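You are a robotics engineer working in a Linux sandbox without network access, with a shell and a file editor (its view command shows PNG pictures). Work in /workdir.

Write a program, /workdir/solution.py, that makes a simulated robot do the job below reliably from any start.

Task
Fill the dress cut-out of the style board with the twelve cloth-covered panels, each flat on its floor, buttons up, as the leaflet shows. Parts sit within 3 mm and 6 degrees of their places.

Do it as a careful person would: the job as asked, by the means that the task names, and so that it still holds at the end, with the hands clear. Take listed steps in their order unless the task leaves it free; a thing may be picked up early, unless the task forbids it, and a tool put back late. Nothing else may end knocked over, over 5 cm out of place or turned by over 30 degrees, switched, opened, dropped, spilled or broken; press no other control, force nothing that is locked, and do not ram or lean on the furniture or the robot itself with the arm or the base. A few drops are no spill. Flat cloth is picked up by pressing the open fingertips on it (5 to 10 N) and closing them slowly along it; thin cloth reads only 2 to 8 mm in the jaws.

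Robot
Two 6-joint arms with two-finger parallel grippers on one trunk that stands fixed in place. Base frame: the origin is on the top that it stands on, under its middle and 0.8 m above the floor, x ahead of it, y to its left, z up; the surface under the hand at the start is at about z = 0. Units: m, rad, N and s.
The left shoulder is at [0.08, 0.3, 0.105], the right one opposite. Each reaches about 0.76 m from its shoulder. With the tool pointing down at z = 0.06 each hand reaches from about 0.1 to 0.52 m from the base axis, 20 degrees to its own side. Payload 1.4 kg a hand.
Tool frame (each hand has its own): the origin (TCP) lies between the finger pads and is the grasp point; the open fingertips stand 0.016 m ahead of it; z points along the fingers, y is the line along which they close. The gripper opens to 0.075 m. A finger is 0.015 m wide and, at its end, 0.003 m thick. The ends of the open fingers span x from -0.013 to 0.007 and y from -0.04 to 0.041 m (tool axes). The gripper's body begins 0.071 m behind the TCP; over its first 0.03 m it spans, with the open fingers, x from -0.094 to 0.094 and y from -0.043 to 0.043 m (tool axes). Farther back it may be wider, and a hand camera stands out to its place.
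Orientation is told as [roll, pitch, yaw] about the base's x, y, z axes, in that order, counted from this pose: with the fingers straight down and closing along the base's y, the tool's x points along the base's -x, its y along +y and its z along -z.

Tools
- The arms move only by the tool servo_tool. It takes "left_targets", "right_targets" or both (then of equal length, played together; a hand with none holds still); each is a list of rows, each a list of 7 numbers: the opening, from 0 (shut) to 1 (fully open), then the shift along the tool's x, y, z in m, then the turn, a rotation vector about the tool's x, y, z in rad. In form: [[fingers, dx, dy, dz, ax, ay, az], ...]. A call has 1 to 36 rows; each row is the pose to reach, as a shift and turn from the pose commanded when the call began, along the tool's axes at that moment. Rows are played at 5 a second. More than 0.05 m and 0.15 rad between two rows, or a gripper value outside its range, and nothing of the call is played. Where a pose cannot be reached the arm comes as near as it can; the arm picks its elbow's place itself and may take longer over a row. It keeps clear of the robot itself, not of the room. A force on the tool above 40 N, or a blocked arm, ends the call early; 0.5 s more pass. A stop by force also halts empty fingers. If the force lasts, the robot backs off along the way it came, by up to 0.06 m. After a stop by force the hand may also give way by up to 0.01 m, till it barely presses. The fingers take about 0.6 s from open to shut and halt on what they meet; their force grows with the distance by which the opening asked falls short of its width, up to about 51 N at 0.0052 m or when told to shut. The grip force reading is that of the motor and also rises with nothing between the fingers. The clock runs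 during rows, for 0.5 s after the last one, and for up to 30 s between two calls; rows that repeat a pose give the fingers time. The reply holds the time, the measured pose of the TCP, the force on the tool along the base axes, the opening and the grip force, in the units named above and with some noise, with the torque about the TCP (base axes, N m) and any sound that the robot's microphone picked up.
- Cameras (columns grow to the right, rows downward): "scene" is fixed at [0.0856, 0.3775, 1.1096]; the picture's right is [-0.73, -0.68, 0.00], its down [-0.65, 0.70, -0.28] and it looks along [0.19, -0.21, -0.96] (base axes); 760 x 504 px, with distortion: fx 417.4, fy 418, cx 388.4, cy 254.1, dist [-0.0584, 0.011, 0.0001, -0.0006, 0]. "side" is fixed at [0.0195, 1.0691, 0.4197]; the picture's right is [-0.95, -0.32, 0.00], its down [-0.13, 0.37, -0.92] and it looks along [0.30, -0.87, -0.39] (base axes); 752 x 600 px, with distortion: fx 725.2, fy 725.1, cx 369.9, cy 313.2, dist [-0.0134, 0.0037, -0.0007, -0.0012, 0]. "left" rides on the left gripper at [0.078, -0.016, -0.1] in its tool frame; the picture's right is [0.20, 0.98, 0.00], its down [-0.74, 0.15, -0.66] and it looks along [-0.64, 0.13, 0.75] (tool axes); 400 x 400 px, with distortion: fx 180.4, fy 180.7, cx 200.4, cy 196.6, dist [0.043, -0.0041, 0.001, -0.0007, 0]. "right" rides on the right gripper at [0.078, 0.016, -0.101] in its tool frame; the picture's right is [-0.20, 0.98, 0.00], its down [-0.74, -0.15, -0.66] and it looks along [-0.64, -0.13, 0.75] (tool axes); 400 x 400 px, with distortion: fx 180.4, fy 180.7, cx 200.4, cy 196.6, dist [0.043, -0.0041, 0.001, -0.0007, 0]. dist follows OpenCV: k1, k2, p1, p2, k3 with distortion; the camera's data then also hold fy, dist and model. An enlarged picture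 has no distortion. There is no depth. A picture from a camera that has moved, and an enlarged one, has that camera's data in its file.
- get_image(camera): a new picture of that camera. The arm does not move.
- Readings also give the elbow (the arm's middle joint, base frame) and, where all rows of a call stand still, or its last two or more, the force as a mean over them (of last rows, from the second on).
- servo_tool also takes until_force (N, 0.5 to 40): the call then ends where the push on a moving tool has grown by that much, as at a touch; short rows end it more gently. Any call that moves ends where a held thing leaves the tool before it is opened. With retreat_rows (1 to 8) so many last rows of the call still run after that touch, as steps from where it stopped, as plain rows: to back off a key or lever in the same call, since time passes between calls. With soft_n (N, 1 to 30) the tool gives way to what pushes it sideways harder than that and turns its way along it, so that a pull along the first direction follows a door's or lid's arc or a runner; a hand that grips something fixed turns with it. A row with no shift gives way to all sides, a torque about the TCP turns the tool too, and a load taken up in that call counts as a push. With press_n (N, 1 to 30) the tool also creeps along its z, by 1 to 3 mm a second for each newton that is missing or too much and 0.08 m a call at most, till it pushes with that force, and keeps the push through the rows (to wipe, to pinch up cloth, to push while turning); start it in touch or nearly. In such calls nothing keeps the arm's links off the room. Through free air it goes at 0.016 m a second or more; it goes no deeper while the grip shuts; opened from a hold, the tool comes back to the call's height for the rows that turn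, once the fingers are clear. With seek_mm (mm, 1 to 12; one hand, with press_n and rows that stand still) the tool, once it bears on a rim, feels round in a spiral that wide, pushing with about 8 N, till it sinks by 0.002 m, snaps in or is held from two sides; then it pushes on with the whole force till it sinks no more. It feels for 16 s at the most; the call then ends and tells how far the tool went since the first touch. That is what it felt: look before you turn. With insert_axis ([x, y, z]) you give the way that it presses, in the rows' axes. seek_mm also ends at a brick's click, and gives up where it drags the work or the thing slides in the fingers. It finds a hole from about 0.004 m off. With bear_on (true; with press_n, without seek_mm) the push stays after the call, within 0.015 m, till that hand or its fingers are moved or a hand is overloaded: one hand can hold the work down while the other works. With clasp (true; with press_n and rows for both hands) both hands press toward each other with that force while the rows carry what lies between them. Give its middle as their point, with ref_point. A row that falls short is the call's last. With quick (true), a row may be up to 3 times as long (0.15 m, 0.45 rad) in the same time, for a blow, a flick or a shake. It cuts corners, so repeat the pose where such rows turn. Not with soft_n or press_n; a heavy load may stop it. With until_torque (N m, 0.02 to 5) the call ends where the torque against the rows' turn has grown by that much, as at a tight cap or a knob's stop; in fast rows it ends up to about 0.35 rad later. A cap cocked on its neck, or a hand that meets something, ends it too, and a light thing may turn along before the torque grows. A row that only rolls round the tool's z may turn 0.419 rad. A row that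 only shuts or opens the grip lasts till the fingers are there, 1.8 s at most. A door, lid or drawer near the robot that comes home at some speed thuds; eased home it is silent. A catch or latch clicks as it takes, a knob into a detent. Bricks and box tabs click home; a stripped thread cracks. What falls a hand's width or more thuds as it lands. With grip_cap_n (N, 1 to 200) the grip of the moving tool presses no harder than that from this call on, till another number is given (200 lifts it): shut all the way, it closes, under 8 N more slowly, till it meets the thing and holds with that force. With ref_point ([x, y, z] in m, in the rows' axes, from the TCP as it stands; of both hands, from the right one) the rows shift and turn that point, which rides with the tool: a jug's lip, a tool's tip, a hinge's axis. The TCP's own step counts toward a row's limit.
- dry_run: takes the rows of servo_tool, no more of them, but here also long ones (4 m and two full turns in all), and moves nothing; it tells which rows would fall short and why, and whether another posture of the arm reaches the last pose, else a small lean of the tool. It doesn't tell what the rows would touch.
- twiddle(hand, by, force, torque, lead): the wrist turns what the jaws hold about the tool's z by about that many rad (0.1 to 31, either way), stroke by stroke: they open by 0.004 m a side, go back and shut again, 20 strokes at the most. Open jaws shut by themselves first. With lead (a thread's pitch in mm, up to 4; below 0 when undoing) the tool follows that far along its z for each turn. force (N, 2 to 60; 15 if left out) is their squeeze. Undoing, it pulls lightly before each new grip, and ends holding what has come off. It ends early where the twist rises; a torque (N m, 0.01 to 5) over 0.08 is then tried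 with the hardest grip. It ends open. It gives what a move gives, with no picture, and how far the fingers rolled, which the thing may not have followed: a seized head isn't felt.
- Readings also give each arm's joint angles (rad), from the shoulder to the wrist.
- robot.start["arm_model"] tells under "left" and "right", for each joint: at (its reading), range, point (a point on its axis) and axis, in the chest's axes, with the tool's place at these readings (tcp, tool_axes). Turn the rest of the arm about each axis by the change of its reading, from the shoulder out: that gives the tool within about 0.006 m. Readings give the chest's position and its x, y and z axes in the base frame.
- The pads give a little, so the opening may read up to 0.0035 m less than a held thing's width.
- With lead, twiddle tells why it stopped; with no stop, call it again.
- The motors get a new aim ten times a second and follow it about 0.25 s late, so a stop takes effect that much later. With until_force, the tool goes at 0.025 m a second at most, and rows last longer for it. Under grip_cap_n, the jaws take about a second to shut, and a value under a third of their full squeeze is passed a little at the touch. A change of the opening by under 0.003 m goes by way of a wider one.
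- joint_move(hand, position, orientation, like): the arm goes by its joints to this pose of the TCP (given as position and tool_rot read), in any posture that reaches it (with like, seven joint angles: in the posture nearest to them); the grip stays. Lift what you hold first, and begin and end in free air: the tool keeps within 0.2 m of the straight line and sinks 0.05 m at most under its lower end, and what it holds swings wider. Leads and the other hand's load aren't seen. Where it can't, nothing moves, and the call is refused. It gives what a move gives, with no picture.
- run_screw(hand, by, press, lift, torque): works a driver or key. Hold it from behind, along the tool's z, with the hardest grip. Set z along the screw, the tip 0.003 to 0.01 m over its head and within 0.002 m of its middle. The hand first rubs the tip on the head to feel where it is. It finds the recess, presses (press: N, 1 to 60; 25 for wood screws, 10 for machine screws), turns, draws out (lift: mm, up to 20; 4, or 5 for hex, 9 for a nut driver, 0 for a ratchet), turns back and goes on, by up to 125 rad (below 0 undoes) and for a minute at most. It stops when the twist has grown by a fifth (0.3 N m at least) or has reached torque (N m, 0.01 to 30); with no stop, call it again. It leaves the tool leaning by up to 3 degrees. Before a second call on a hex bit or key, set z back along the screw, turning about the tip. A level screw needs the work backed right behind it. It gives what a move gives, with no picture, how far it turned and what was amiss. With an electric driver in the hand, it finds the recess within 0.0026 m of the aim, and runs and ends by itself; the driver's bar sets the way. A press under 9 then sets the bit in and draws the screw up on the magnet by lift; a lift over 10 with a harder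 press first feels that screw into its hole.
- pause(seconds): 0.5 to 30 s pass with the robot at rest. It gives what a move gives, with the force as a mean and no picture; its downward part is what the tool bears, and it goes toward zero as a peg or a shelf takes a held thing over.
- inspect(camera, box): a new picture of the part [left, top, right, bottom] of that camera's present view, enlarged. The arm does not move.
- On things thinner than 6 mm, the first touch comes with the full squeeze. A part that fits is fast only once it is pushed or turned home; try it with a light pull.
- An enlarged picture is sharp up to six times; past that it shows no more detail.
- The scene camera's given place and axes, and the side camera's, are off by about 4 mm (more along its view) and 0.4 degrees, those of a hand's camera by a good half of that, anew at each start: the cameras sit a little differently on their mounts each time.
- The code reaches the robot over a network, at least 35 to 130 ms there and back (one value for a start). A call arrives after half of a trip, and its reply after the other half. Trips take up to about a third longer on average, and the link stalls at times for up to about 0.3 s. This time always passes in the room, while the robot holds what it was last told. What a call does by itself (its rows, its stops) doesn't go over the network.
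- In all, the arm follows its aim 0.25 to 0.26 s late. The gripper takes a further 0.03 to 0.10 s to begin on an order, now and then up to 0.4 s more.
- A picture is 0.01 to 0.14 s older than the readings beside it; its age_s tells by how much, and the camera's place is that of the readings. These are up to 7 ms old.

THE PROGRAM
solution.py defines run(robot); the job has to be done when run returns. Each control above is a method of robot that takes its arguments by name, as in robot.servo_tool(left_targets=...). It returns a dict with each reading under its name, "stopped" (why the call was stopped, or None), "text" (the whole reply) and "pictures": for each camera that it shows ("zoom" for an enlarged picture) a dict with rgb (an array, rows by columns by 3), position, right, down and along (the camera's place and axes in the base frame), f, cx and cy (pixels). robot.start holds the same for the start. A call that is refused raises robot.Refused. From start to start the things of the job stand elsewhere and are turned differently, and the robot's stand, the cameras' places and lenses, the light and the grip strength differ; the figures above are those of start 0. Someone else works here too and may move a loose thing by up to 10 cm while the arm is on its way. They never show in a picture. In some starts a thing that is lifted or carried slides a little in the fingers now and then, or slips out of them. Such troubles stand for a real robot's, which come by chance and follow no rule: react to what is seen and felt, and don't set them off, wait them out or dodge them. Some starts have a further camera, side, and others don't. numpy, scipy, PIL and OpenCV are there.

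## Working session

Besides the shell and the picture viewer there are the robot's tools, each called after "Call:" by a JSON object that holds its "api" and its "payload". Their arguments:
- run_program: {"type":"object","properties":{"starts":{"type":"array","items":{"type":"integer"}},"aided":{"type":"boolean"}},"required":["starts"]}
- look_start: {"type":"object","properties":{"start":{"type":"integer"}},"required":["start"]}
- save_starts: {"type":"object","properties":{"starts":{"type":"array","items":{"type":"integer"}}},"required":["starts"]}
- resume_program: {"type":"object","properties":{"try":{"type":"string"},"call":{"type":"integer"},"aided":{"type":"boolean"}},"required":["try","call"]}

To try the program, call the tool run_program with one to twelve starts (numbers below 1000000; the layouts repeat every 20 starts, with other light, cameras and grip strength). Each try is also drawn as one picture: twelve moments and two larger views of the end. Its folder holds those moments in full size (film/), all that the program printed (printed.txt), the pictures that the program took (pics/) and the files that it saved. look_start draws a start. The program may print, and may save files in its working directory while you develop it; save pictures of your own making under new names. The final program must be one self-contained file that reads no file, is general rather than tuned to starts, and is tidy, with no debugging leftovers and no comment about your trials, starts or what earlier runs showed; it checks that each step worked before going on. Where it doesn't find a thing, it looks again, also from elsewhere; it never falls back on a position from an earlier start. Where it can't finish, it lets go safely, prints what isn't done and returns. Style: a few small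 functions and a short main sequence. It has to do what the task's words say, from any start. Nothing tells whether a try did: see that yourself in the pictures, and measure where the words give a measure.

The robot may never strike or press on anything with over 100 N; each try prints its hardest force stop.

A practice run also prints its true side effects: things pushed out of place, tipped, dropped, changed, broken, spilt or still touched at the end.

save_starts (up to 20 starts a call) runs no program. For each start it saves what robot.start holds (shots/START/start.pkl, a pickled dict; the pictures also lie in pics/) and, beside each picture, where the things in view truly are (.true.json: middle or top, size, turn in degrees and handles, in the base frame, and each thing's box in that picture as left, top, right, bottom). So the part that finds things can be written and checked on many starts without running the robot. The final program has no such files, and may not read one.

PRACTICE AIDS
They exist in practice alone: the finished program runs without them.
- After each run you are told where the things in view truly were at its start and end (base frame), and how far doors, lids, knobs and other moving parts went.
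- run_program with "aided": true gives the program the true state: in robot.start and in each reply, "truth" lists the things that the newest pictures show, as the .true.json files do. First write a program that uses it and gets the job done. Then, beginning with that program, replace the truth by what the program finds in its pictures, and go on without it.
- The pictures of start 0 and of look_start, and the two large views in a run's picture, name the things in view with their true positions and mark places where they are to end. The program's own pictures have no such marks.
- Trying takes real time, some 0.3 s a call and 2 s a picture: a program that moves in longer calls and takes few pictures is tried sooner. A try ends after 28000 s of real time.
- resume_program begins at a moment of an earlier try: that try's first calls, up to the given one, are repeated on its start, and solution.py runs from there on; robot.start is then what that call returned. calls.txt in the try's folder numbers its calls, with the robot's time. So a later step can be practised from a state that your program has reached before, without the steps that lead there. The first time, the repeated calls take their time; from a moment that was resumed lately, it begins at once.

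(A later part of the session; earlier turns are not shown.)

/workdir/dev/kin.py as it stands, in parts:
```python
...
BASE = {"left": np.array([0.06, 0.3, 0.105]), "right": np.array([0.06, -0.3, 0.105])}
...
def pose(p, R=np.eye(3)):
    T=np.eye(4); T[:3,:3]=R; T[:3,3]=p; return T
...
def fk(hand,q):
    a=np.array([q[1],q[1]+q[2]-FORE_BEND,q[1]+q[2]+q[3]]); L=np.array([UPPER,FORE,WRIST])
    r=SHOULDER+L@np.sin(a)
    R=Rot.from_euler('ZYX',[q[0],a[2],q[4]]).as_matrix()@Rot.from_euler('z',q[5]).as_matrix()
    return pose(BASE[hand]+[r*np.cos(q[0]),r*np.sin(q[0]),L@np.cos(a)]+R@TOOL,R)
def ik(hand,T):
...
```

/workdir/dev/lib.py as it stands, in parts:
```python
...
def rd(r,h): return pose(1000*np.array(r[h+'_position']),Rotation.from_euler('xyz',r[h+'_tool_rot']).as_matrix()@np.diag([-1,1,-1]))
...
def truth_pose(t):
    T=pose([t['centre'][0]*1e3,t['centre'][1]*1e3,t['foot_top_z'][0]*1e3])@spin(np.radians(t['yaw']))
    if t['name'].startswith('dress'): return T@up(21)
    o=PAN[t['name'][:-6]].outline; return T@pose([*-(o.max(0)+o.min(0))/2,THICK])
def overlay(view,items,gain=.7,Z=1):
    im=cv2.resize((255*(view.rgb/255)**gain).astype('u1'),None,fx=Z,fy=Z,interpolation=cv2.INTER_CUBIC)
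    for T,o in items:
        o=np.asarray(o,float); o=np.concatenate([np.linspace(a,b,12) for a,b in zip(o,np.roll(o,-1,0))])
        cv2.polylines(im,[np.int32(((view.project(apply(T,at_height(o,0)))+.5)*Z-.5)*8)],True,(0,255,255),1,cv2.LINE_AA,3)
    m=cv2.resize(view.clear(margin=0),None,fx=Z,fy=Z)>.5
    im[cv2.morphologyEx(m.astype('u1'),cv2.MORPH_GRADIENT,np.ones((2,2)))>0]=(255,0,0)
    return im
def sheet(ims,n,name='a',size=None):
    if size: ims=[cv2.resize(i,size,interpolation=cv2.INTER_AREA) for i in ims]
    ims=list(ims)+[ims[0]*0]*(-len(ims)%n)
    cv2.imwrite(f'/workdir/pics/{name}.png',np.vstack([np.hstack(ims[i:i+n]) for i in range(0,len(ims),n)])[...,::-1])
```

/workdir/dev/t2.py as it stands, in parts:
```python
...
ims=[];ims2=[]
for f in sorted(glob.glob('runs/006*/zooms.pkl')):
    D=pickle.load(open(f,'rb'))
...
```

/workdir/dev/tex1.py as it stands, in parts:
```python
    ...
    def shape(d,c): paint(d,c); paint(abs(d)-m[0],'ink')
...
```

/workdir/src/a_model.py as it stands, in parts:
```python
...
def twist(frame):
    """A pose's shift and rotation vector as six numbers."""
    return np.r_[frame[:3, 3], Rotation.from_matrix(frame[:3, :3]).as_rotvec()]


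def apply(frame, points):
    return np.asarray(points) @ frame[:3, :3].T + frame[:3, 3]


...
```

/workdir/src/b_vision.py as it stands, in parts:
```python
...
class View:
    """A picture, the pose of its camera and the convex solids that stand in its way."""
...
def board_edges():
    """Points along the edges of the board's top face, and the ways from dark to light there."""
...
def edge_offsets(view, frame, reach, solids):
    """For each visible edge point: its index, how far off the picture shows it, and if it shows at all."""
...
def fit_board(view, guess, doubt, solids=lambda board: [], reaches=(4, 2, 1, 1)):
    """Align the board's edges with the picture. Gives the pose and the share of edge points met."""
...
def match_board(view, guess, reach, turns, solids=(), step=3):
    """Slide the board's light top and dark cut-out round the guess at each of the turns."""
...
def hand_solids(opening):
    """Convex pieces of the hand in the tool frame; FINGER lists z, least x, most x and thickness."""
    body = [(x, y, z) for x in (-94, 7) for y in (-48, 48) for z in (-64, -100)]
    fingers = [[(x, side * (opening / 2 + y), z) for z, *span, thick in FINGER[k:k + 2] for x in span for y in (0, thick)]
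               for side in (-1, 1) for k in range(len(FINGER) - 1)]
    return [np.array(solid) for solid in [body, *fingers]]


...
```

View /workdir/pics/a.png

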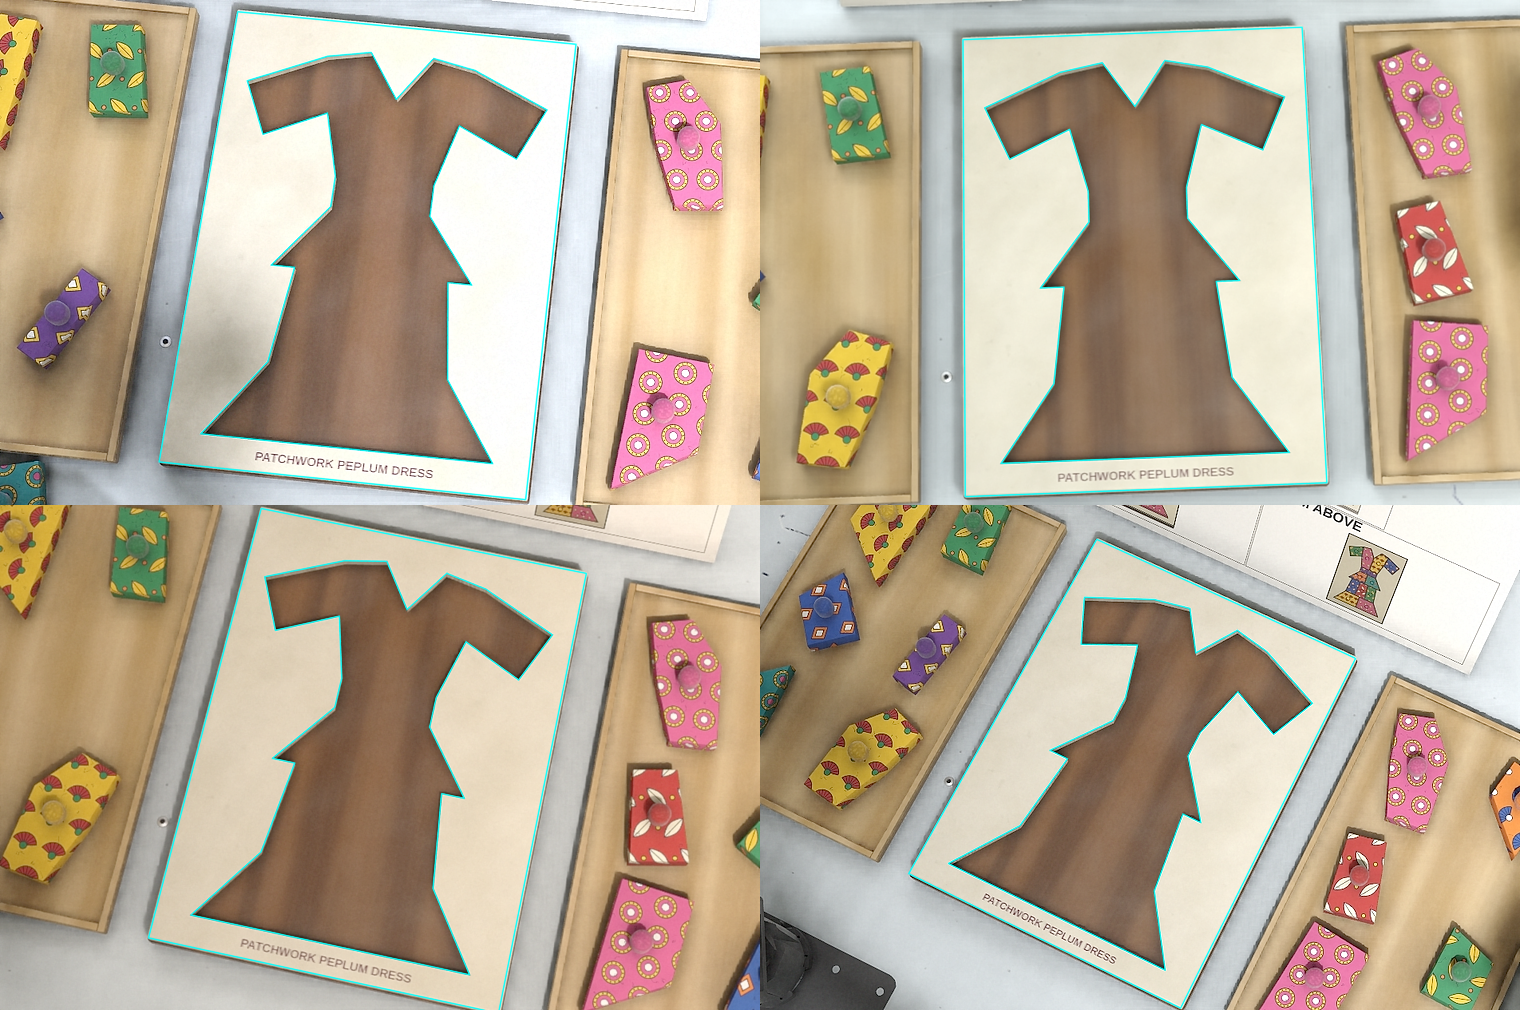

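```bash
cd /workdir; cat >> dev/lib.py <<'E'
def undist(p,f=188):
    p=dict(p); K=np.array([[p['f'],0,p['cx']],[0,p['fy'],p['cy']],[0,0,1]]); h,w=p['rgb'].shape[:2]; K2=np.array([[f,0,w/2],[0,f,h/2],[0,0,1.]])
    p.update(rgb=cv2.undistort(p['rgb'],K,np.array(p['dist']),None,K2),f=f,cx=w/2,cy=h/2); return p
DEG=np.array([1,1,1,57.3,57.3,57.3])
E
cat > dev/t3.py <<'E'
from lib import *
ims=[];A=[]
for f in sorted(glob.glob('runs/006*/zooms.pkl')):
    D=pickle.load(open(f,'rb'))
    for d in [d for d in D if d[0].startswith('dress') and d[1]=='left']:
        T0=truth_pose(d[2]); H=rd(d[4],'left'); v=View(undist(d[3]),None,[apply(H,s) for s in hand_solids(16)]); t=time.time()
        g=match_board(v,T0,70,np.radians(np.arange(-12,13,3)))
        T,s=fit_board(v,g,ANY_POSE,reaches=(10,6,4,2,1,1))
        print(f[5:17],twist(inv(T0)@T)*DEG,round(s,2),round(time.time()-t,2))
        ims.append(overlay(v,[(T,DRESS),(T,CARD)]))
        i,sh,ok=edge_offsets(v,T,3,[]); pts,ways=board_edges(); card=(abs(pts[i][:,0])>119)|(abs(pts[i][:,1])>159)
        near=norm(pts[i]-v.eye(T)[:2],axis=1)<140
        if s>.5: A.append([ (np.median(sh[m]) if (m:=card&ok&near&(ways[i]@w>.9)).sum()>3 else np.nan) for w in ((1,0),(-1,0),(0,1),(0,-1))]+[np.median(sh[~card&ok&near]),sh[~card&ok&near].std()])
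print(np.array(A))
sheet(ims[::2][:15],5)
E
python3 dev/t3.py
```

```text
006_start15/ [ 5.6   0.66 -2.37  1.04  0.1  -2.27] 0.77 0.13
006_start15/ [ 6.55  3.46 -3.16  0.86 -0.82 -2.33] 0.79 0.1
006_start15/ [ 5.17  2.46 -2.22  1.37 -0.46 -1.99] 0.8 0.1
006_start15/ [-1.23  1.26 -4.1   1.14  0.55 -1.75] 0.72 0.1
006_start15/ [-2.21  1.07 -6.06  1.25  0.35 -2.15] 0.77 0.11
006_start15/ [-1.34  2.83 -4.77  1.11  0.42 -1.91] 0.79 0.1
006_start15/ [-1.63  1.77 -5.26  0.58 -0.25 -2.36] 0.86 0.1
006_start15/ [ 0.22  2.   -4.32  1.56  0.34 -1.99] 0.77 0.1
006_start15/ [ 2.5   0.69 -2.28  1.04  0.37 -1.94] 0.74 0.1
006_start15/ [-1.72  0.24 -5.2   1.02  0.06 -2.05] 0.79 0.09
006_start15/ [ 3.57  4.41 -4.9   1.14 -0.75 -2.32] 0.83 0.11
006_start15/ [-2.66  0.61 -4.77  1.32  1.31 -1.54] 0.69 0.1
006_start15/ [-1.06  2.36 -5.87  1.13 -0.04 -2.3 ] 0.85 0.1
006_start18/ [-9.71  0.54 -2.66 -2.94  2.6  -1.87] 0.78 0.1
006_start18/ [-14.85  -1.69   3.69  -3.12   2.47  -1.82] 0.84 0.1
006_start18/ [-13.95   3.52   2.59  -2.85   2.94  -1.99] 0.78 0.1
006_start18/ [-23.7   -1.99   2.08  -1.68   4.43  -1.35] 0.34 0.11
006_start18/ [-16.02   1.47  -1.96  -2.66   3.52  -1.55] 0.68 0.1
006_start18/ [-12.42  -2.63  -0.55  -3.51   2.7   -1.56] 0.83 0.11
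006_start18/ [-6.95 -4.7  -6.24 -3.45  2.46 -1.96] 0.75 0.1
006_start18/ [-10.01  -2.32  -3.75  -3.1    2.72  -2.04] 0.73 0.11
006_start18/ [-16.66   0.66   3.94  -3.34   2.62  -1.74] 0.79 0.1
006_start18/ [-11.4    0.45  -7.4   -2.27   3.26  -2.06] 0.57 0.1
006_start18/ [-14.07   1.73   1.45  -2.96   2.93  -1.85] 0.72 0.1
006_start18/ [-15.17   0.4   -0.46  -3.17   2.59  -1.7 ] 0.8 0.1
006_start18/ [-12.1   -0.52  -6.14  -2.71   2.71  -2.06] 0.71 0.1
006_start18/ [-14.04   8.65   0.12  -2.12   3.56  -1.82] 0.67 0.1
006_start2/z [ 25.53 -39.08  -7.29   3.02   0.33   3.36] 0.84 0.1
006_start2/z [ 21.02 -39.45   0.42   3.39  -0.77   2.93] 0.75 0.1
006_start2/z [ 22.11 -46.55  -1.06   2.4   -0.2    2.98] 0.78 0.1
006_start2/z [ 21.63 -41.69  -1.34   1.76  -0.17   3.54] 0.78 0.1
006_start2/z [ 26.11 -41.37  -6.37   3.01  -0.17   3.16] 0.82 0.09
006_start2/z [ 23.42 -34.92  -4.24   3.    -0.15   3.5 ] 0.79 0.09
006_start2/z [ 28.99 -45.54  -5.75   2.02   0.14   3.19] 0.85 0.09
006_start2/z [ 21.33 -44.32  -0.94   2.06  -0.08   3.14] 0.76 0.1
006_start2/z [ 20.2  -46.2    0.53   1.15  -0.39   3.33] 0.69 0.1
006_start2/z [ 31.7  -47.87  -5.26   1.54  -0.1    3.58] 0.84 0.09
006_start2/z [ 22.11 -38.08  -6.69   2.72   0.16   3.31] 0.77 0.1
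006_start2/z [ 25.48 -36.19 -10.44   2.3    1.13   3.64] 0.79 0.1
006_start2/z [ 29.92 -42.13  -8.36   2.53   0.15   3.17] 0.84 0.1
006_start2/z [ 23.82 -39.69  -3.08   2.96  -0.67   3.23] 0.78 0.1
006_start4/z [ 0.96  1.69  3.52 -0.49  0.12  2.  ] 0.68 0.1
006_start4/z [-3.78 -3.35  5.2  -0.81  0.29  1.93] 0.77 0.1
006_start4/z [-2.67 -0.39  4.43 -0.35 -0.75  1.9 ] 0.7 0.1
006_start4/z [-1.62 -0.91  3.78 -0.72 -0.47  2.18] 0.68 0.1
006_start4/z [-0.03 -1.2   4.75 -0.49 -0.2   2.4 ] 0.75 0.1
006_start4/z [-4.41 -3.28  4.54 -0.95  0.19  1.95] 0.76 0.1
006_start4/z [-0.82 -1.62  5.4  -1.06  0.49  2.11] 0.78 0.09
006_start4/z [-1.64  1.02  4.21 -0.64  0.02  2.33] 0.71 0.09
006_start4/z [-5.86 -2.85  4.96 -0.75  0.38  2.12] 0.79 0.09
006_start4/z [-0.14  0.63  4.9  -0.21  0.11  2.32] 0.76 0.09
006_start4/z [-0.59 -3.07  5.49 -0.52 -0.01  1.85] 0.73 0.1
006_start4/z [-3.13 -0.16  5.34  0.04 -0.09  1.86] 0.69 0.1
006_start4/z [-1.35 -0.22  4.51 -0.64  0.01  2.2 ] 0.74 0.09
006_start4/z [ 0.38 -2.58  5.47 -1.11 -0.05  2.21] 0.79 0.09
[[-0.26   nan  0.05   nan  0.01  0.16]
 [  nan   nan   nan   nan  0.    0.2 ]
 [  nan   nan  0.94   nan -0.02  0.11]
 [-0.19   nan   nan   nan -0.04  0.41]
 [  nan   nan   nan   nan -0.04  0.36]
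 [  nan   nan   nan   nan -0.03  0.12]
 [  nan -0.09   nan   nan -0.06  0.13]
 [-0.87   nan   nan   nan -0.09  0.16]
 [-0.45   nan -1.27   nan -0.    0.1 ]
 [-0.61   nan   nan   nan -0.14  0.22]
 [  nan   nan   nan   nan -0.03  0.13]
 [-0.33   nan   nan   nan -0.01  0.33]
 [  nan   nan   nan   nan -0.07  0.16]
 [  nan -0.02 -0.07   nan -0.01  0.06]
 [  nan -0.44   nan   nan -0.05  0.14]
 [  nan -0.13   nan   nan -0.02  0.09]
 [  nan -0.92   nan   nan  0.    0.11]
 [  nan -0.42   nan   nan -0.03  0.11]
 [  nan   nan  1.11   nan -0.04  0.53]
 [  nan -0.31  1.19   nan -0.01  0.44]
 [  nan   nan   nan   nan -0.08  0.31]
 [  nan   nan   nan   nan -0.02  0.1 ]
 [  nan -0.27   nan   nan -0.06  0.22]
 [  nan   nan   nan   nan -0.06  0.3 ]
 [-0.83   nan  0.66   nan -0.    0.12]
 [  nan   nan -0.66   nan -0.    0.11]
 [  nan -1.09   nan   nan -0.03  0.13]
 [  nan -0.45   nan   nan -0.01  0.1 ]
 [-0.29   nan  0.28   nan -0.02  0.19]
 [-1.28   nan   nan   nan -0.03  0.11]
 [  nan -0.53   nan   nan -0.04  0.11]
 [  nan   nan   nan   nan -0.02  0.19]
 [-0.72   nan   nan -1.07 -0.11  0.26]
 [-1.3    nan   nan   nan -0.04  0.09]
 [-1.63   nan   nan   nan -0.02  0.23]
 [  nan   nan   nan -1.59 -0.04  0.35]
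 [  nan   nan   nan   nan -0.08  0.5 ]
 [  nan   nan   nan   nan -0.05  0.47]
 [  nan -0.43   nan   nan -0.07  0.32]
 [  nan   nan   nan   nan -0.01  0.13]
 [-1.04   nan   nan   nan -0.04  0.53]
 [  nan   nan   nan   nan -0.04  0.39]
 [  nan   nan -0.67   nan -0.01  0.12]
 [  nan   nan   nan   nan -0.01  0.25]
 [  nan   nan   nan   nan -0.03  0.13]
 [  nan   nan   nan   nan -0.04  0.34]
 [-0.86   nan   nan -1.42 -0.07  0.63]
 [-1.04   nan   nan   nan -0.08  0.24]
 [  nan   nan   nan   nan -0.03  0.49]
 [  nan -0.64   nan   nan -0.05  0.13]
 [  nan -0.7    nan   nan  0.    0.24]
 [  nan -2.     nan   nan  0.02  0.1 ]
 [  nan -0.5    nan   nan -0.01  0.28]
 [-0.76   nan   nan   nan -0.08  0.14]]
```

View /workdir/pics/a.png

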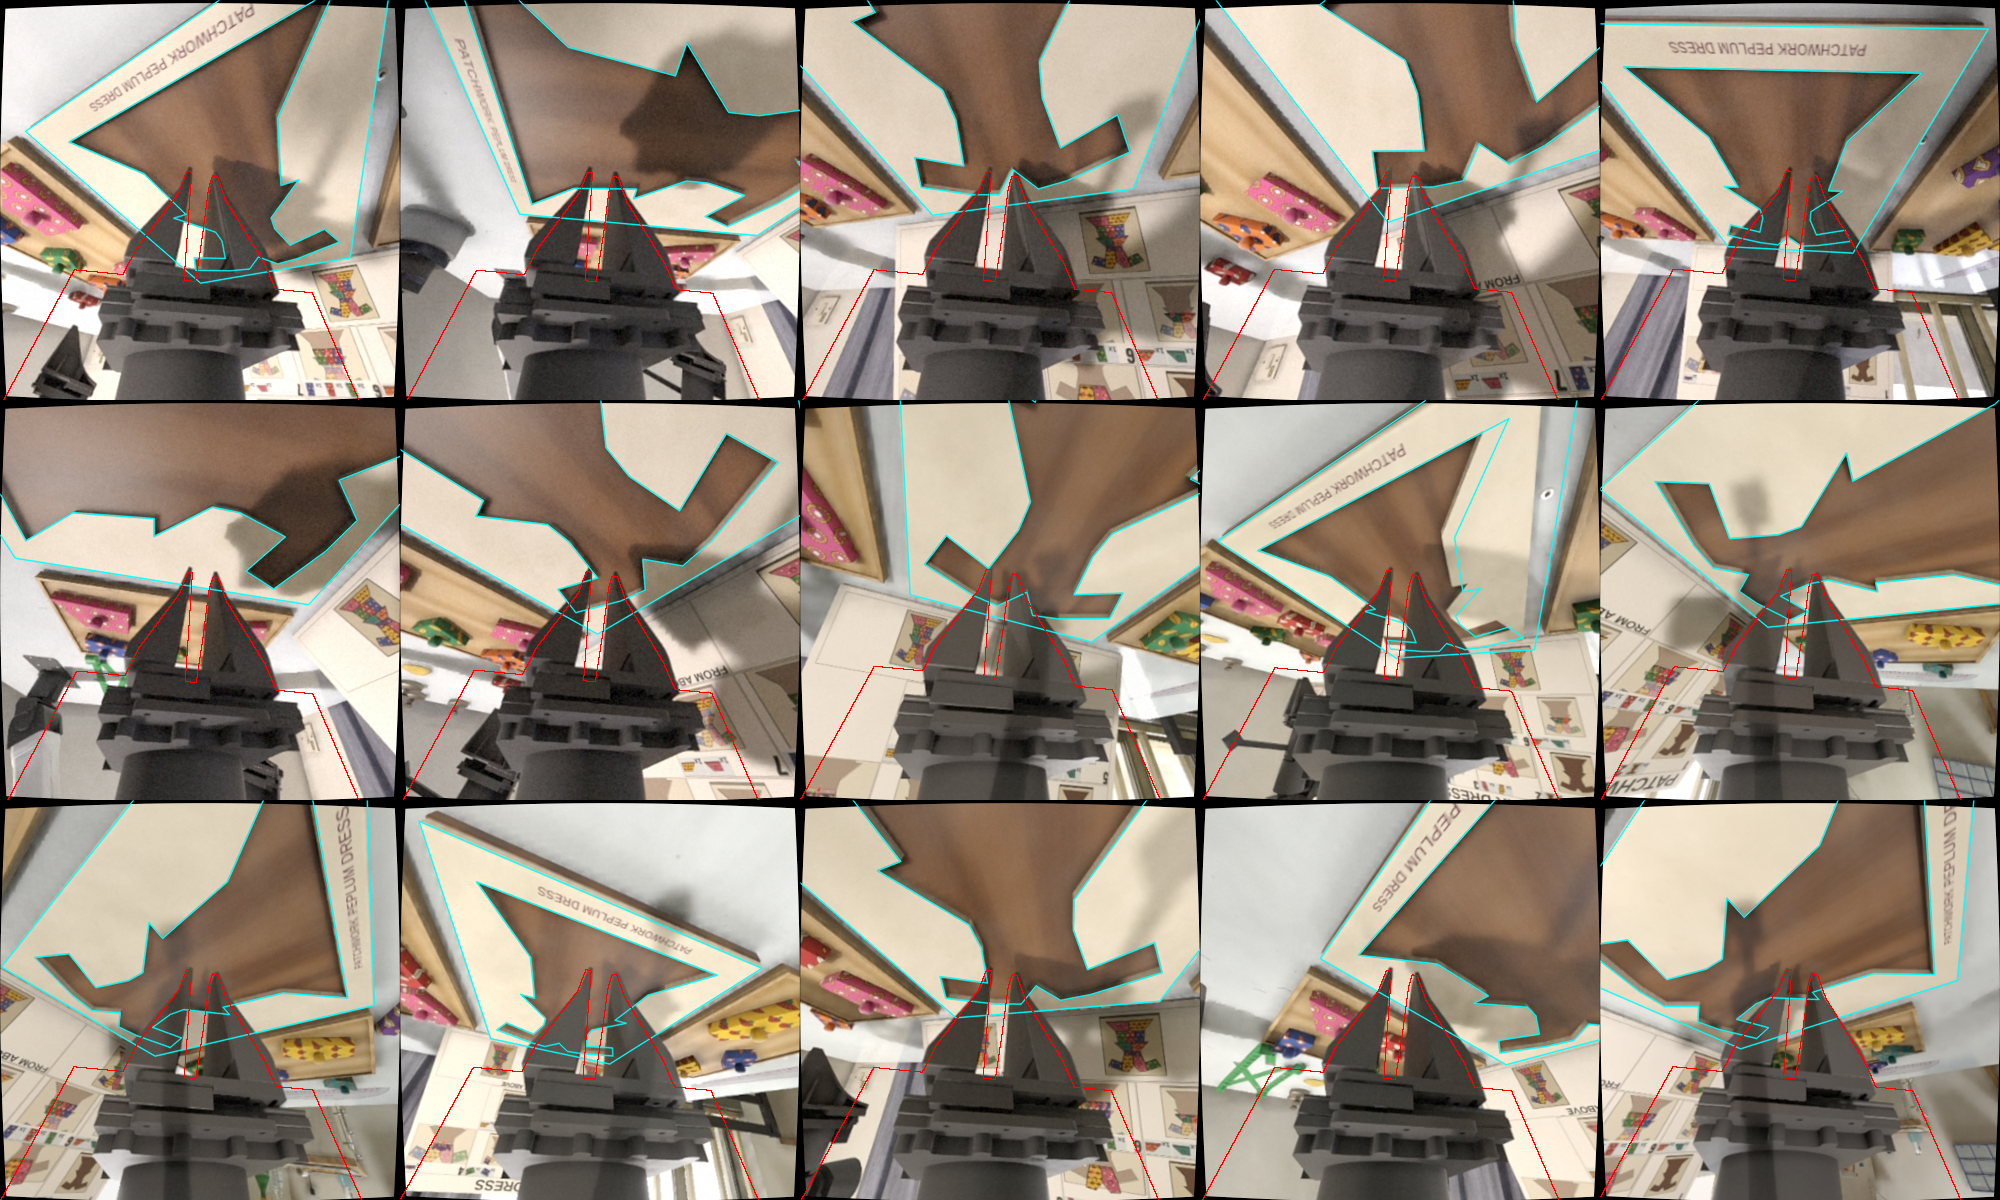

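```bash
cd /workdir; cat > dev/t4.py <<'E'
from lib import *
import kin
from scipy.optimize import least_squares
OBS=pickle.load(open('dev/obs.pkl','rb'))
def mm(T): T=T.copy(); T[:3,3]*=1000; return T
def m(T): T=T.copy(); T[:3,3]/=1000; return T
def model(h,H,x):
    q=kin.ik(h,m(H)); 
    a=np.array([q[1],q[1]+q[2]-kin.FORE_BEND,q[1]+q[2]+q[3]])
    dq=x[:6].copy(); dq[1]+=x[12]*(np.sin(a[0])+.6*np.sin(a[1])-.9); dq[2]+=x[13]*(np.sin(a[1])-1); dq[3]+=x[14]*np.sin(a[2])
    return mm(kin.fk(h,q+dq))@pose(x[6:9]*1000,x[9:12])
for k,O in OBS.items():
    for name,pri in (('joints',[.05]*6+[1e-6]*9),('+mount',[.05]*6+[.001]*3+[.004]*3+[1e-6]*3),('+tool',[.05]*6+[.005]*3+[.05]*3+[1e-6]*3),('+sag',[.05]*6+[.005]*3+[.05]*3+[.05]*3)):
        res=lambda x:np.array([twist(inv(model(k[1],H,x))@T) for H,T in O])
        r=least_squares(lambda x:np.r_[(res(x)*[1,1,1,100,100,100]).ravel(),x/np.array(pri)],np.zeros(15),loss='soft_l1',x_scale=np.array(pri))
        print(k[0][9:16],k[1],len(O),name.ljust(7),1.48*np.median(abs(res(r.x)),0)*DEG,'dq',r.x[:6]*57.3,'t',r.x[6:9]*1000,r.x[9:]*57.3)
E
python3 dev/t4.py
```

```text
start15 left 10 joints  [1.45 2.04 0.55 0.95 0.7  0.48] dq [-0.1   0.44 -0.74  0.88  0.68 -2.12] t [ 0.  0. -0.] [ 0.  0. -0. -0. -0. -0.]
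start15 left 10 +mount  [1.28 2.3  0.63 1.02 0.71 0.48] dq [-0.14  0.5  -0.69  0.71  0.64 -2.19] t [ 0.5   0.64 -0.64] [ 0.08  0.1  -0.03 -0.   -0.   -0.  ]
start15 left 10 +tool   [1.47 1.53 0.85 1.   0.68 0.52] dq [-0.15  0.59  0.66 -0.74  0.59 -1.18] t [ 0.51 -0.29 -7.13] [ 0.22  0.23 -1.08 -0.   -0.    0.  ]
start15 left 10 +sag    [1.21 1.46 0.45 0.69 0.64 0.52] dq [-0.12  1.06  0.65 -0.82  0.64 -1.16] t [ 0.61 -0.26 -9.36] [ 0.28  0.06 -1.08 -0.59 -0.77  0.05]
start15 right 12 joints  [4.84 5.6  2.58 0.78 1.02 0.31] dq [ 2.15 -1.91  3.65 -5.59  1.18 -0.52] t [-0.  0.  0.] [ 0. -0. -0.  0. -0.  0.]
start15 right 12 +mount  [4.79 5.53 1.85 0.95 0.39 0.31] dq [ 2.1  -1.54  3.04 -4.81  1.09 -0.54] t [-0.53  0.21  0.26] [ 0.1  -0.85 -0.01  0.   -0.    0.  ]
start15 right 12 +tool   [4.88 5.05 1.52 1.21 0.28 0.31] dq [ 1.98 -1.43  1.44 -2.94  0.85 -0.39] t [-0.45 -0.35  6.61] [ 0.44 -1.27 -0.3   0.   -0.    0.  ]
start15 right 12 +sag    [4.42 5.05 0.72 1.13 0.47 0.27] dq [ 2.11 -2.45  1.26 -2.66  0.91 -0.38] t [-1.   -0.82 12.53] [ 0.27 -0.93 -0.18  1.14 -0.39  3.36]
start18 left 8 joints  [5.66 6.62 2.78 0.26 0.78 0.58] dq [ 1.57 -2.5   2.68 -4.01  0.4   0.15] t [ 0. -0. -0.] [ 0. -0.  0.  0.  0. -0.]
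start18 left 8 +mount  [5.57 7.61 2.47 0.61 0.3  0.58] dq [ 1.51 -2.14  2.27 -3.65  0.4   0.12] t [ 1.   -0.31 -0.36] [ 0.01 -0.51  0.01  0.    0.   -0.  ]
start18 left 8 +tool   [5.47 7.26 0.82 0.63 0.27 0.58] dq [ 1.19 -1.37  5.05 -7.18  0.34 -0.  ] t [  1.95   0.66 -16.83] [ 0.04 -0.71 -0.17  0.    0.   -0.  ]
start18 left 8 +sag    [6.   7.32 0.49 0.5  0.5  0.58] dq [ 1.05 -2.52  2.78 -3.96  0.13 -0.14] t [ 1.95  0.17 -1.  ] [ 0.3  -0.53 -0.18  1.71 -0.32 -0.46]
start18 right 10 joints  [1.88 2.19 1.45 0.74 0.31 0.26] dq [-1.39 -0.05 -0.04  0.67 -2.12  1.48] t [ 0.  0. -0.] [-0.  0. -0. -0. -0. -0.]
start18 right 10 +mount  [1.76 1.93 1.48 0.8  0.33 0.23] dq [-1.39 -0.05  0.03  0.55 -2.05  1.48] t [ 0.14  0.38 -0.32] [-0.13  0.06 -0.01 -0.   -0.   -0.  ]
start18 right 10 +tool   [1.83 2.   1.63 0.79 0.32 0.22] dq [-1.31 -0.02  0.87 -0.46 -1.89  0.94] t [ 0.52  1.22 -4.34] [-0.42  0.23  0.61 -0.   -0.   -0.  ]
start18 right 10 +sag    [1.96 1.78 1.19 0.45 0.3  0.22] dq [-1.28  0.53  0.97 -0.74 -1.88  0.96] t [ 0.9   1.32 -7.35] [-0.3  -0.02  0.6  -0.75  0.13 -1.15]
start2/ left 10 joints  [2.88 2.37 2.23 0.61 0.56 0.29] dq [ 0.31  0.95 -1.23  1.5   2.34  4.08] t [ 0. -0. -0.] [-0.  0.  0. -0. -0. -0.]
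start2/ left 10 +mount  [2.89 2.46 2.04 0.86 0.37 0.28] dq [ 0.33  0.84 -1.04  1.23  2.3   4.08] t [ 0.56 -0.22 -0.33] [ 0.    0.31  0.02 -0.   -0.   -0.  ]
start2/ left 10 +tool   [2.31 2.15 1.9  1.01 0.3  0.26] dq [ 0.32  0.8  -0.34  0.44  2.26  2.3 ] t [ 0.93  1.1  -3.25] [ 0.03  0.55  1.8  -0.   -0.   -0.  ]
start2/ left 10 +sag    [1.96 1.77 0.93 0.48 0.38 0.28] dq [ 0.26  1.75 -0.53  0.37  2.19  2.31] t [ 1.38  1.21 -6.95] [ 0.14  0.11  1.76 -1.38  0.09 -0.3 ]
start2/ right 12 joints  [2.08 3.79 2.73 0.7  1.02 0.22] dq [ 2.12 -4.08  4.62 -5.73  0.83  0.37] t [-0.  0. -0.] [ 0. -0. -0.  0.  0.  0.]
start2/ right 12 +mount  [1.92 3.96 2.25 1.01 0.43 0.22] dq [ 2.   -3.71  4.14 -5.3   0.66  0.25] t [ 0.12  1.09 -0.12] [ 0.11 -0.69 -0.03  0.    0.    0.  ]
start2/ right 12 +tool   [1.84 4.27 1.88 0.99 0.42 0.2 ] dq [ 1.9  -3.41  4.61 -5.98  0.58  0.25] t [ 0.35  1.62 -3.99] [ 0.3  -0.92 -0.14  0.    0.    0.  ]
start2/ right 12 +sag    [3.55 1.8  0.62 0.74 0.71 0.2 ] dq [ 1.97 -5.14  2.66 -3.01  0.59  0.18] t [-0.2   0.76 12.73] [ 0.4  -0.63 -0.01  3.31  0.78  1.14]
start4/ left 10 joints  [0.92 0.84 0.69 0.3  0.8  0.39] dq [ 0.1  -0.52  0.47 -0.47  0.62  2.17] t [ 0. -0. -0.] [ 0. -0.  0.  0.  0.  0.]
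start4/ left 10 +mount  [0.79 0.81 0.52 0.38 0.37 0.38] dq [ 0.12 -0.28  0.19 -0.25  0.65  2.18] t [ 0.52 -0.08  0.  ] [ 0.03 -0.46  0.01  0.    0.   -0.  ]
start4/ left 10 +tool   [0.88 0.84 0.54 0.55 0.37 0.37] dq [ 0.11 -0.15 -0.01 -0.03  0.6   1.19] t [0.55 0.64 0.24] [ 0.11 -0.76  1.    0.    0.   -0.  ]
start4/ left 10 +sag    [0.89 0.88 0.61 0.43 0.39 0.37] dq [ 0.11 -0.24 -0.01 -0.01  0.6   1.19] t [0.52 0.64 0.65] [ 0.11 -0.71  1.    0.14  0.02 -0.15]
start4/ right 12 joints  [0.94 0.79 0.51 0.3  0.67 0.16] dq [-0.21 -1.27  1.26 -0.8  -0.74  2.96] t [ 0.  0. -0.] [-0. -0. -0.  0.  0. -0.]
start4/ right 12 +mount  [0.86 0.89 0.53 0.29 0.31 0.21] dq [-0.21 -1.16  1.16 -0.68 -0.65  2.91] t [ 0.08  0.52 -0.17] [-0.11 -0.31 -0.01  0.    0.    0.  ]
start4/ right 12 +tool   [0.81 0.91 0.67 0.33 0.19 0.2 ] dq [-0.2  -1.06  1.37 -0.91 -0.6   1.71] t [ 0.04  1.54 -1.68] [-0.2  -0.47  1.19  0.    0.   -0.  ]
start4/ right 12 +sag    [0.79 0.71 1.4  0.29 0.15 0.21] dq [-0.2  -1.44  1.38 -0.83 -0.59  1.72] t [-0.09  1.58 -0.  ] [-0.2  -0.35  1.19  0.77  0.08 -0.04]
```

```bash
cd /workdir; cat > dev/t4.py <<'E'
from lib import *
import kin
from scipy.optimize import least_squares
OBS=pickle.load(open('dev/obs.pkl','rb'))
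def mm(T): T=T.copy(); T[:3,3]*=1000; return T
def m(T): T=T.copy(); T[:3,3]/=1000; return T
def model(h,H,x):
    q=kin.ik(h,m(H)); B=pose(kin.BASE[h]*1000)
    a=np.array([q[1],q[1]+q[2]-kin.FORE_BEND,q[1]+q[2]+q[3]])
    dq=x[:6].copy(); dq[1]+=x[12]*(np.sin(a[0])+.6*np.sin(a[1])-.9); dq[2]+=x[13]*(np.sin(a[1])-1); dq[3]+=x[14]*np.sin(a[2])
    dq+=x[21:27]*(q-[0,.6,1.4,1,0,0])
    return B@pose(x[15:18]*1000,x[18:21])@inv(B)@mm(kin.fk(h,q+dq))@pose(x[6:9]*1000,x[9:12])
z=1e-6
J=[.05]*6+[.001]*3+[.007]*3
for k,O in OBS.items():
    for name,pri in (('shift',J+[z]*3+[.02]*3+[z]*9),('+tilt',J+[z]*3+[.02]*6+[z]*6),('gain',J+[z]*9+[.03]*6),('shift+sag',J+[.03]*3+[.02]*3+[z]*9)):
        res=lambda x:np.array([twist(inv(model(k[1],H,x))@T) for H,T in O])
        r=least_squares(lambda x:np.r_[(res(x)*[1,1,1,100,100,100]).ravel(),x/np.array(pri)],np.zeros(27),loss='soft_l1',x_scale=np.array(pri))
        x=r.x
        print(k[0][9:16],k[1],name.ljust(9),round(r.cost,1),1.48*np.median(abs(res(x)),0)*DEG,'dq',x[:6]*57.3,*([x[21:]*100] if name=='gain' else ['b',x[15:18]*1000,x[18:21]*57.3+x[12:15]*57.3]))
E
python3 dev/t4.py
```

```text
start15 left shift     24.6 [1.25 1.19 0.51 0.63 0.52 0.5 ] dq [ 0.15  0.17  1.32 -0.46  0.65 -1.88] b [4.59 0.24 7.  ] [ 0. -0.  0.]
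start15 left +tilt     23.0 [1.22 0.99 0.38 0.55 0.27 0.48] dq [ 0.09  2.08  1.25 -0.42  0.4  -1.93] b [ 4.54 -0.13  6.06] [ 0.63 -1.84  0.02]
start15 left gain      23.4 [1.44 0.55 0.48 0.73 0.62 0.23] dq [ 0.38  0.95 -1.38  1.28  0.68 -2.15] [-1.89  0.86  1.47  0.61 -1.06 -0.14]
start15 left shift+sag 24.1 [1.15 0.99 0.7  0.74 0.47 0.5 ] dq [ 0.13 -0.51  1.5  -0.18  0.62 -1.9 ] b [6.   0.89 4.32] [ 0.68 -0.07  0.31]
start15 right shift     18.4 [0.91 0.61 1.   0.29 0.43 0.31] dq [ 0.21 -0.19  0.1  -4.32  1.12 -2.3 ] b [-17.83   4.11  -4.51] [-0. -0. -0.]
start15 right +tilt     11.0 [0.85 0.58 0.32 0.27 0.27 0.19] dq [ 0.08  0.68 -0.06 -4.39  0.53 -2.34] b [-18.18   3.37  -2.85] [-0.29 -0.82  0.01]
start15 right gain      68.5 [2.45 3.23 1.01 0.7  0.58 0.67] dq [ 0.72 -2.48  4.1  -5.8   1.   -0.37] [ 4.05 -3.45 -5.15 -1.38 -0.14 -1.11]
start15 right shift+sag 18.0 [0.77 0.71 1.04 0.3  0.48 0.31] dq [ 0.23  0.1  -0.12 -4.25  1.13 -2.28] b [-18.18   3.71  -4.07] [-0.27 -0.33 -0.38]
start18 left shift     89.6 [1.67 1.08 0.51 0.2  0.12 0.58] dq [ 0.37 -0.55 -0.09 -3.32  0.5  -1.08] b [-14.23   1.43  -0.94] [ 0. -0.  0.]
start18 left +tilt     89.4 [1.62 1.03 0.51 0.25 0.2  0.6 ] dq [ 0.33 -0.21 -0.12 -3.31  0.54 -1.07] b [-14.32   1.43  -1.13] [ 0.11 -0.33  0.05]
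start18 left gain      101.6 [2.4  1.71 0.62 0.53 0.55 2.21] dq [ 0.71 -3.27  4.16 -3.31  0.34 -0.12] [ 4.68  0.33 -3.58 -7.32 -0.04  0.27]
start18 left shift+sag 89.4 [1.52 0.91 0.5  0.14 0.18 0.58] dq [ 0.34 -0.75 -0.2  -3.06  0.48 -1.11] b [-13.8    1.58  -2.49] [ 0.28 -0.04 -0.03]
start18 right shift     13.1 [0.76 0.69 1.17 0.42 0.32 0.22] dq [-0.45 -0.35  0.5   0.67 -2.23  2.34] b [ 5.29 -4.63  0.44] [-0. -0. -0.]
start18 right +tilt     9.0 [0.62 0.62 0.2  0.24 0.17 0.21] dq [-0.49  0.96  0.39  0.46 -2.8   2.18] b [ 4.49 -5.5   2.21] [-0.32 -1.06 -0.08]
start18 right gain      22.6 [1.25 1.91 1.22 0.36 0.3  0.33] dq [-1.01  0.36 -0.56  0.84 -2.    1.49] [-1.7   0.8   1.69  0.98 -0.21  0.07]
start18 right shift+sag 13.0 [0.78 0.65 1.16 0.38 0.33 0.22] dq [-0.43 -0.18  0.49  0.56 -2.21  2.36] b [ 4.96 -4.83  1.25] [-0.19  0.1  -0.08]
start2/ left shift     11.0 [0.76 0.84 0.6  0.25 0.12 0.27] dq [ 0.4  -0.07 -0.05  2.08  2.17  4.18] b [ 8.43  1.02 -0.98] [-0. -0.  0.]
start2/ left +tilt     9.6 [0.72 0.72 0.25 0.19 0.12 0.27] dq [ 0.3   0.54 -0.1   2.1   1.89  4.1 ] b [ 8.42  0.71 -0.93] [-0.21 -0.6   0.05]
start2/ left gain      16.1 [0.84 0.69 0.91 0.4  0.34 0.27] dq [ 0.55  1.37 -1.94  1.83  2.16  3.94] [-2.65 -1.25  0.7   0.49 -0.01 -0.03]
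start2/ left shift+sag 11.0 [0.72 0.83 0.62 0.25 0.11 0.27] dq [ 0.4  -0.12 -0.03  2.1   2.17  4.18] b [ 8.55  1.06 -1.19] [ 0.05  0.22 -0.09]
start2/ right shift     16.8 [1.25 0.35 0.49 0.21 0.33 0.2 ] dq [ 0.03 -0.11 -1.78 -3.69  0.62 -1.66] b [-23.99   3.01  -4.62] [ 0. -0.  0.]
start2/ right +tilt     16.3 [1.31 0.33 0.39 0.21 0.4  0.21] dq [-0.02  0.13 -1.77 -3.74  0.44 -1.69] b [-24.05   2.81  -4.3 ] [-0.1  -0.26 -0.  ]
start2/ right gain      64.4 [3.26 1.72 0.56 0.69 0.55 0.61] dq [ 0.79 -4.7   5.72 -5.77  0.57  0.11] [ 4.04  0.21 -4.53 -3.35 -1.55 -0.59]
start2/ right shift+sag 15.2 [1.21 0.37 0.38 0.28 0.22 0.2 ] dq [ 0.01 -0.73 -1.67 -3.39  0.62 -1.68] b [-22.64   3.69  -7.42] [ 0.64 -0.08 -0.1 ]
start4/ left shift     16.5 [0.55 0.72 0.64 0.33 0.3  0.37] dq [ 0.06 -0.04 -0.17 -0.27  0.71  2.1 ] b [-1.86  0.05 -0.13] [-0. -0. -0.]
start4/ left +tilt     15.4 [0.8  0.56 0.25 0.31 0.17 0.37] dq [ 0.02  0.47 -0.3  -0.28  0.35  2.05] b [-2.21 -0.61  0.24] [-0.35 -0.43  0.  ]
start4/ left gain      17.0 [0.79 0.66 0.68 0.31 0.37 0.38] dq [ 0.06 -0.29  0.23 -0.26  0.68  2.18] [ 0.58  0.15 -0.15 -0.2   0.03 -0.24]
start4/ left shift+sag 16.5 [0.61 0.69 0.68 0.35 0.28 0.37] dq [ 0.09  0.06 -0.22 -0.31  0.71  2.12] b [-2.12 -0.17  0.22] [-0.11 -0.04 -0.09]
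start4/ right shift     12.2 [0.49 0.67 1.29 0.24 0.25 0.21] dq [-0.03 -0.27  0.35 -1.09 -0.53  3.1 ] b [-4.36 -3.04  1.76] [-0. -0.  0.]
start4/ right +tilt     8.4 [0.56 0.62 0.33 0.11 0.2  0.2 ] dq [-0.11  0.74  0.28 -1.28 -1.02  3.  ] b [-4.88 -3.85  3.21] [-0.19 -0.86 -0.02]
start4/ right gain      14.1 [0.58 0.64 1.24 0.21 0.23 0.29] dq [-0.41 -1.29  1.42 -0.88 -0.56  2.99] [ 1.    0.94 -0.29 -0.32 -3.15 -0.34]
start4/ right shift+sag 12.2 [0.51 0.66 1.28 0.25 0.26 0.21] dq [-0.02 -0.25  0.37 -1.15 -0.53  3.11] b [-4.39 -3.18  2.05] [-0.02 -0.1   0.37]
```

```bash
cd /workdir
cat > dev/v3.py <<'E'
from lib import *
ims=[]
for s in range(20):
    S=pickle.load(open(f'shots/{s}/start.pkl','rb'))
    ims.append(S['pictures']['scene']['rgb'])
sheet(ims,4,size=(494,328))
print([ (j['range']) for j in S['arm_model']['left']['joints']] if 'joints' in S['arm_model']['left'] else S['arm_model']['left'])
E
python3 dev/v3.py
```

```text
{'at': [0.00419, 0.43022, 0.0, 1.31633, 1.38754, 1.56155, 0.01379], 'range': [[-2.58309, 3.01942], [-1.53589, 2.05949], [0.0, 0.0], [0.03491, 3.05433], [-1.53589, 1.53589], [0.03491, 3.10669], [-2.05949, 2.05949]], 'point': [[0.06, 0.3, -0.0409], [0.08, 0.2999, 0.0], [0.08, 0.2999, 0.0], [0.1901, 0.2994, 0.24], [0.4418, 0.2984, 0.2562], [0.4819, 0.2982, 0.1825], [0.4426, 0.2981, 0.1469]], 'axis': [[0.0, 0.0, -1.0], [0.0042, 1.0, 0.0], [0.0, 0.0, 0.0], [0.0042, 1.0, 0.0], [0.0042, 1.0, 0.0], [1.0, -0.0042, 0.0075], [-0.0075, 0.0092, 0.9999]], 'slides': [False, False, False, False, False, False, False], 'tcp': [0.3996, 0.2964, 0.0156], 'tool_axes': [[-0.9999, -0.0095, -0.0074], [-0.0095, 0.9999, -0.0093], [0.0075, -0.0092, -0.9999]]}
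```

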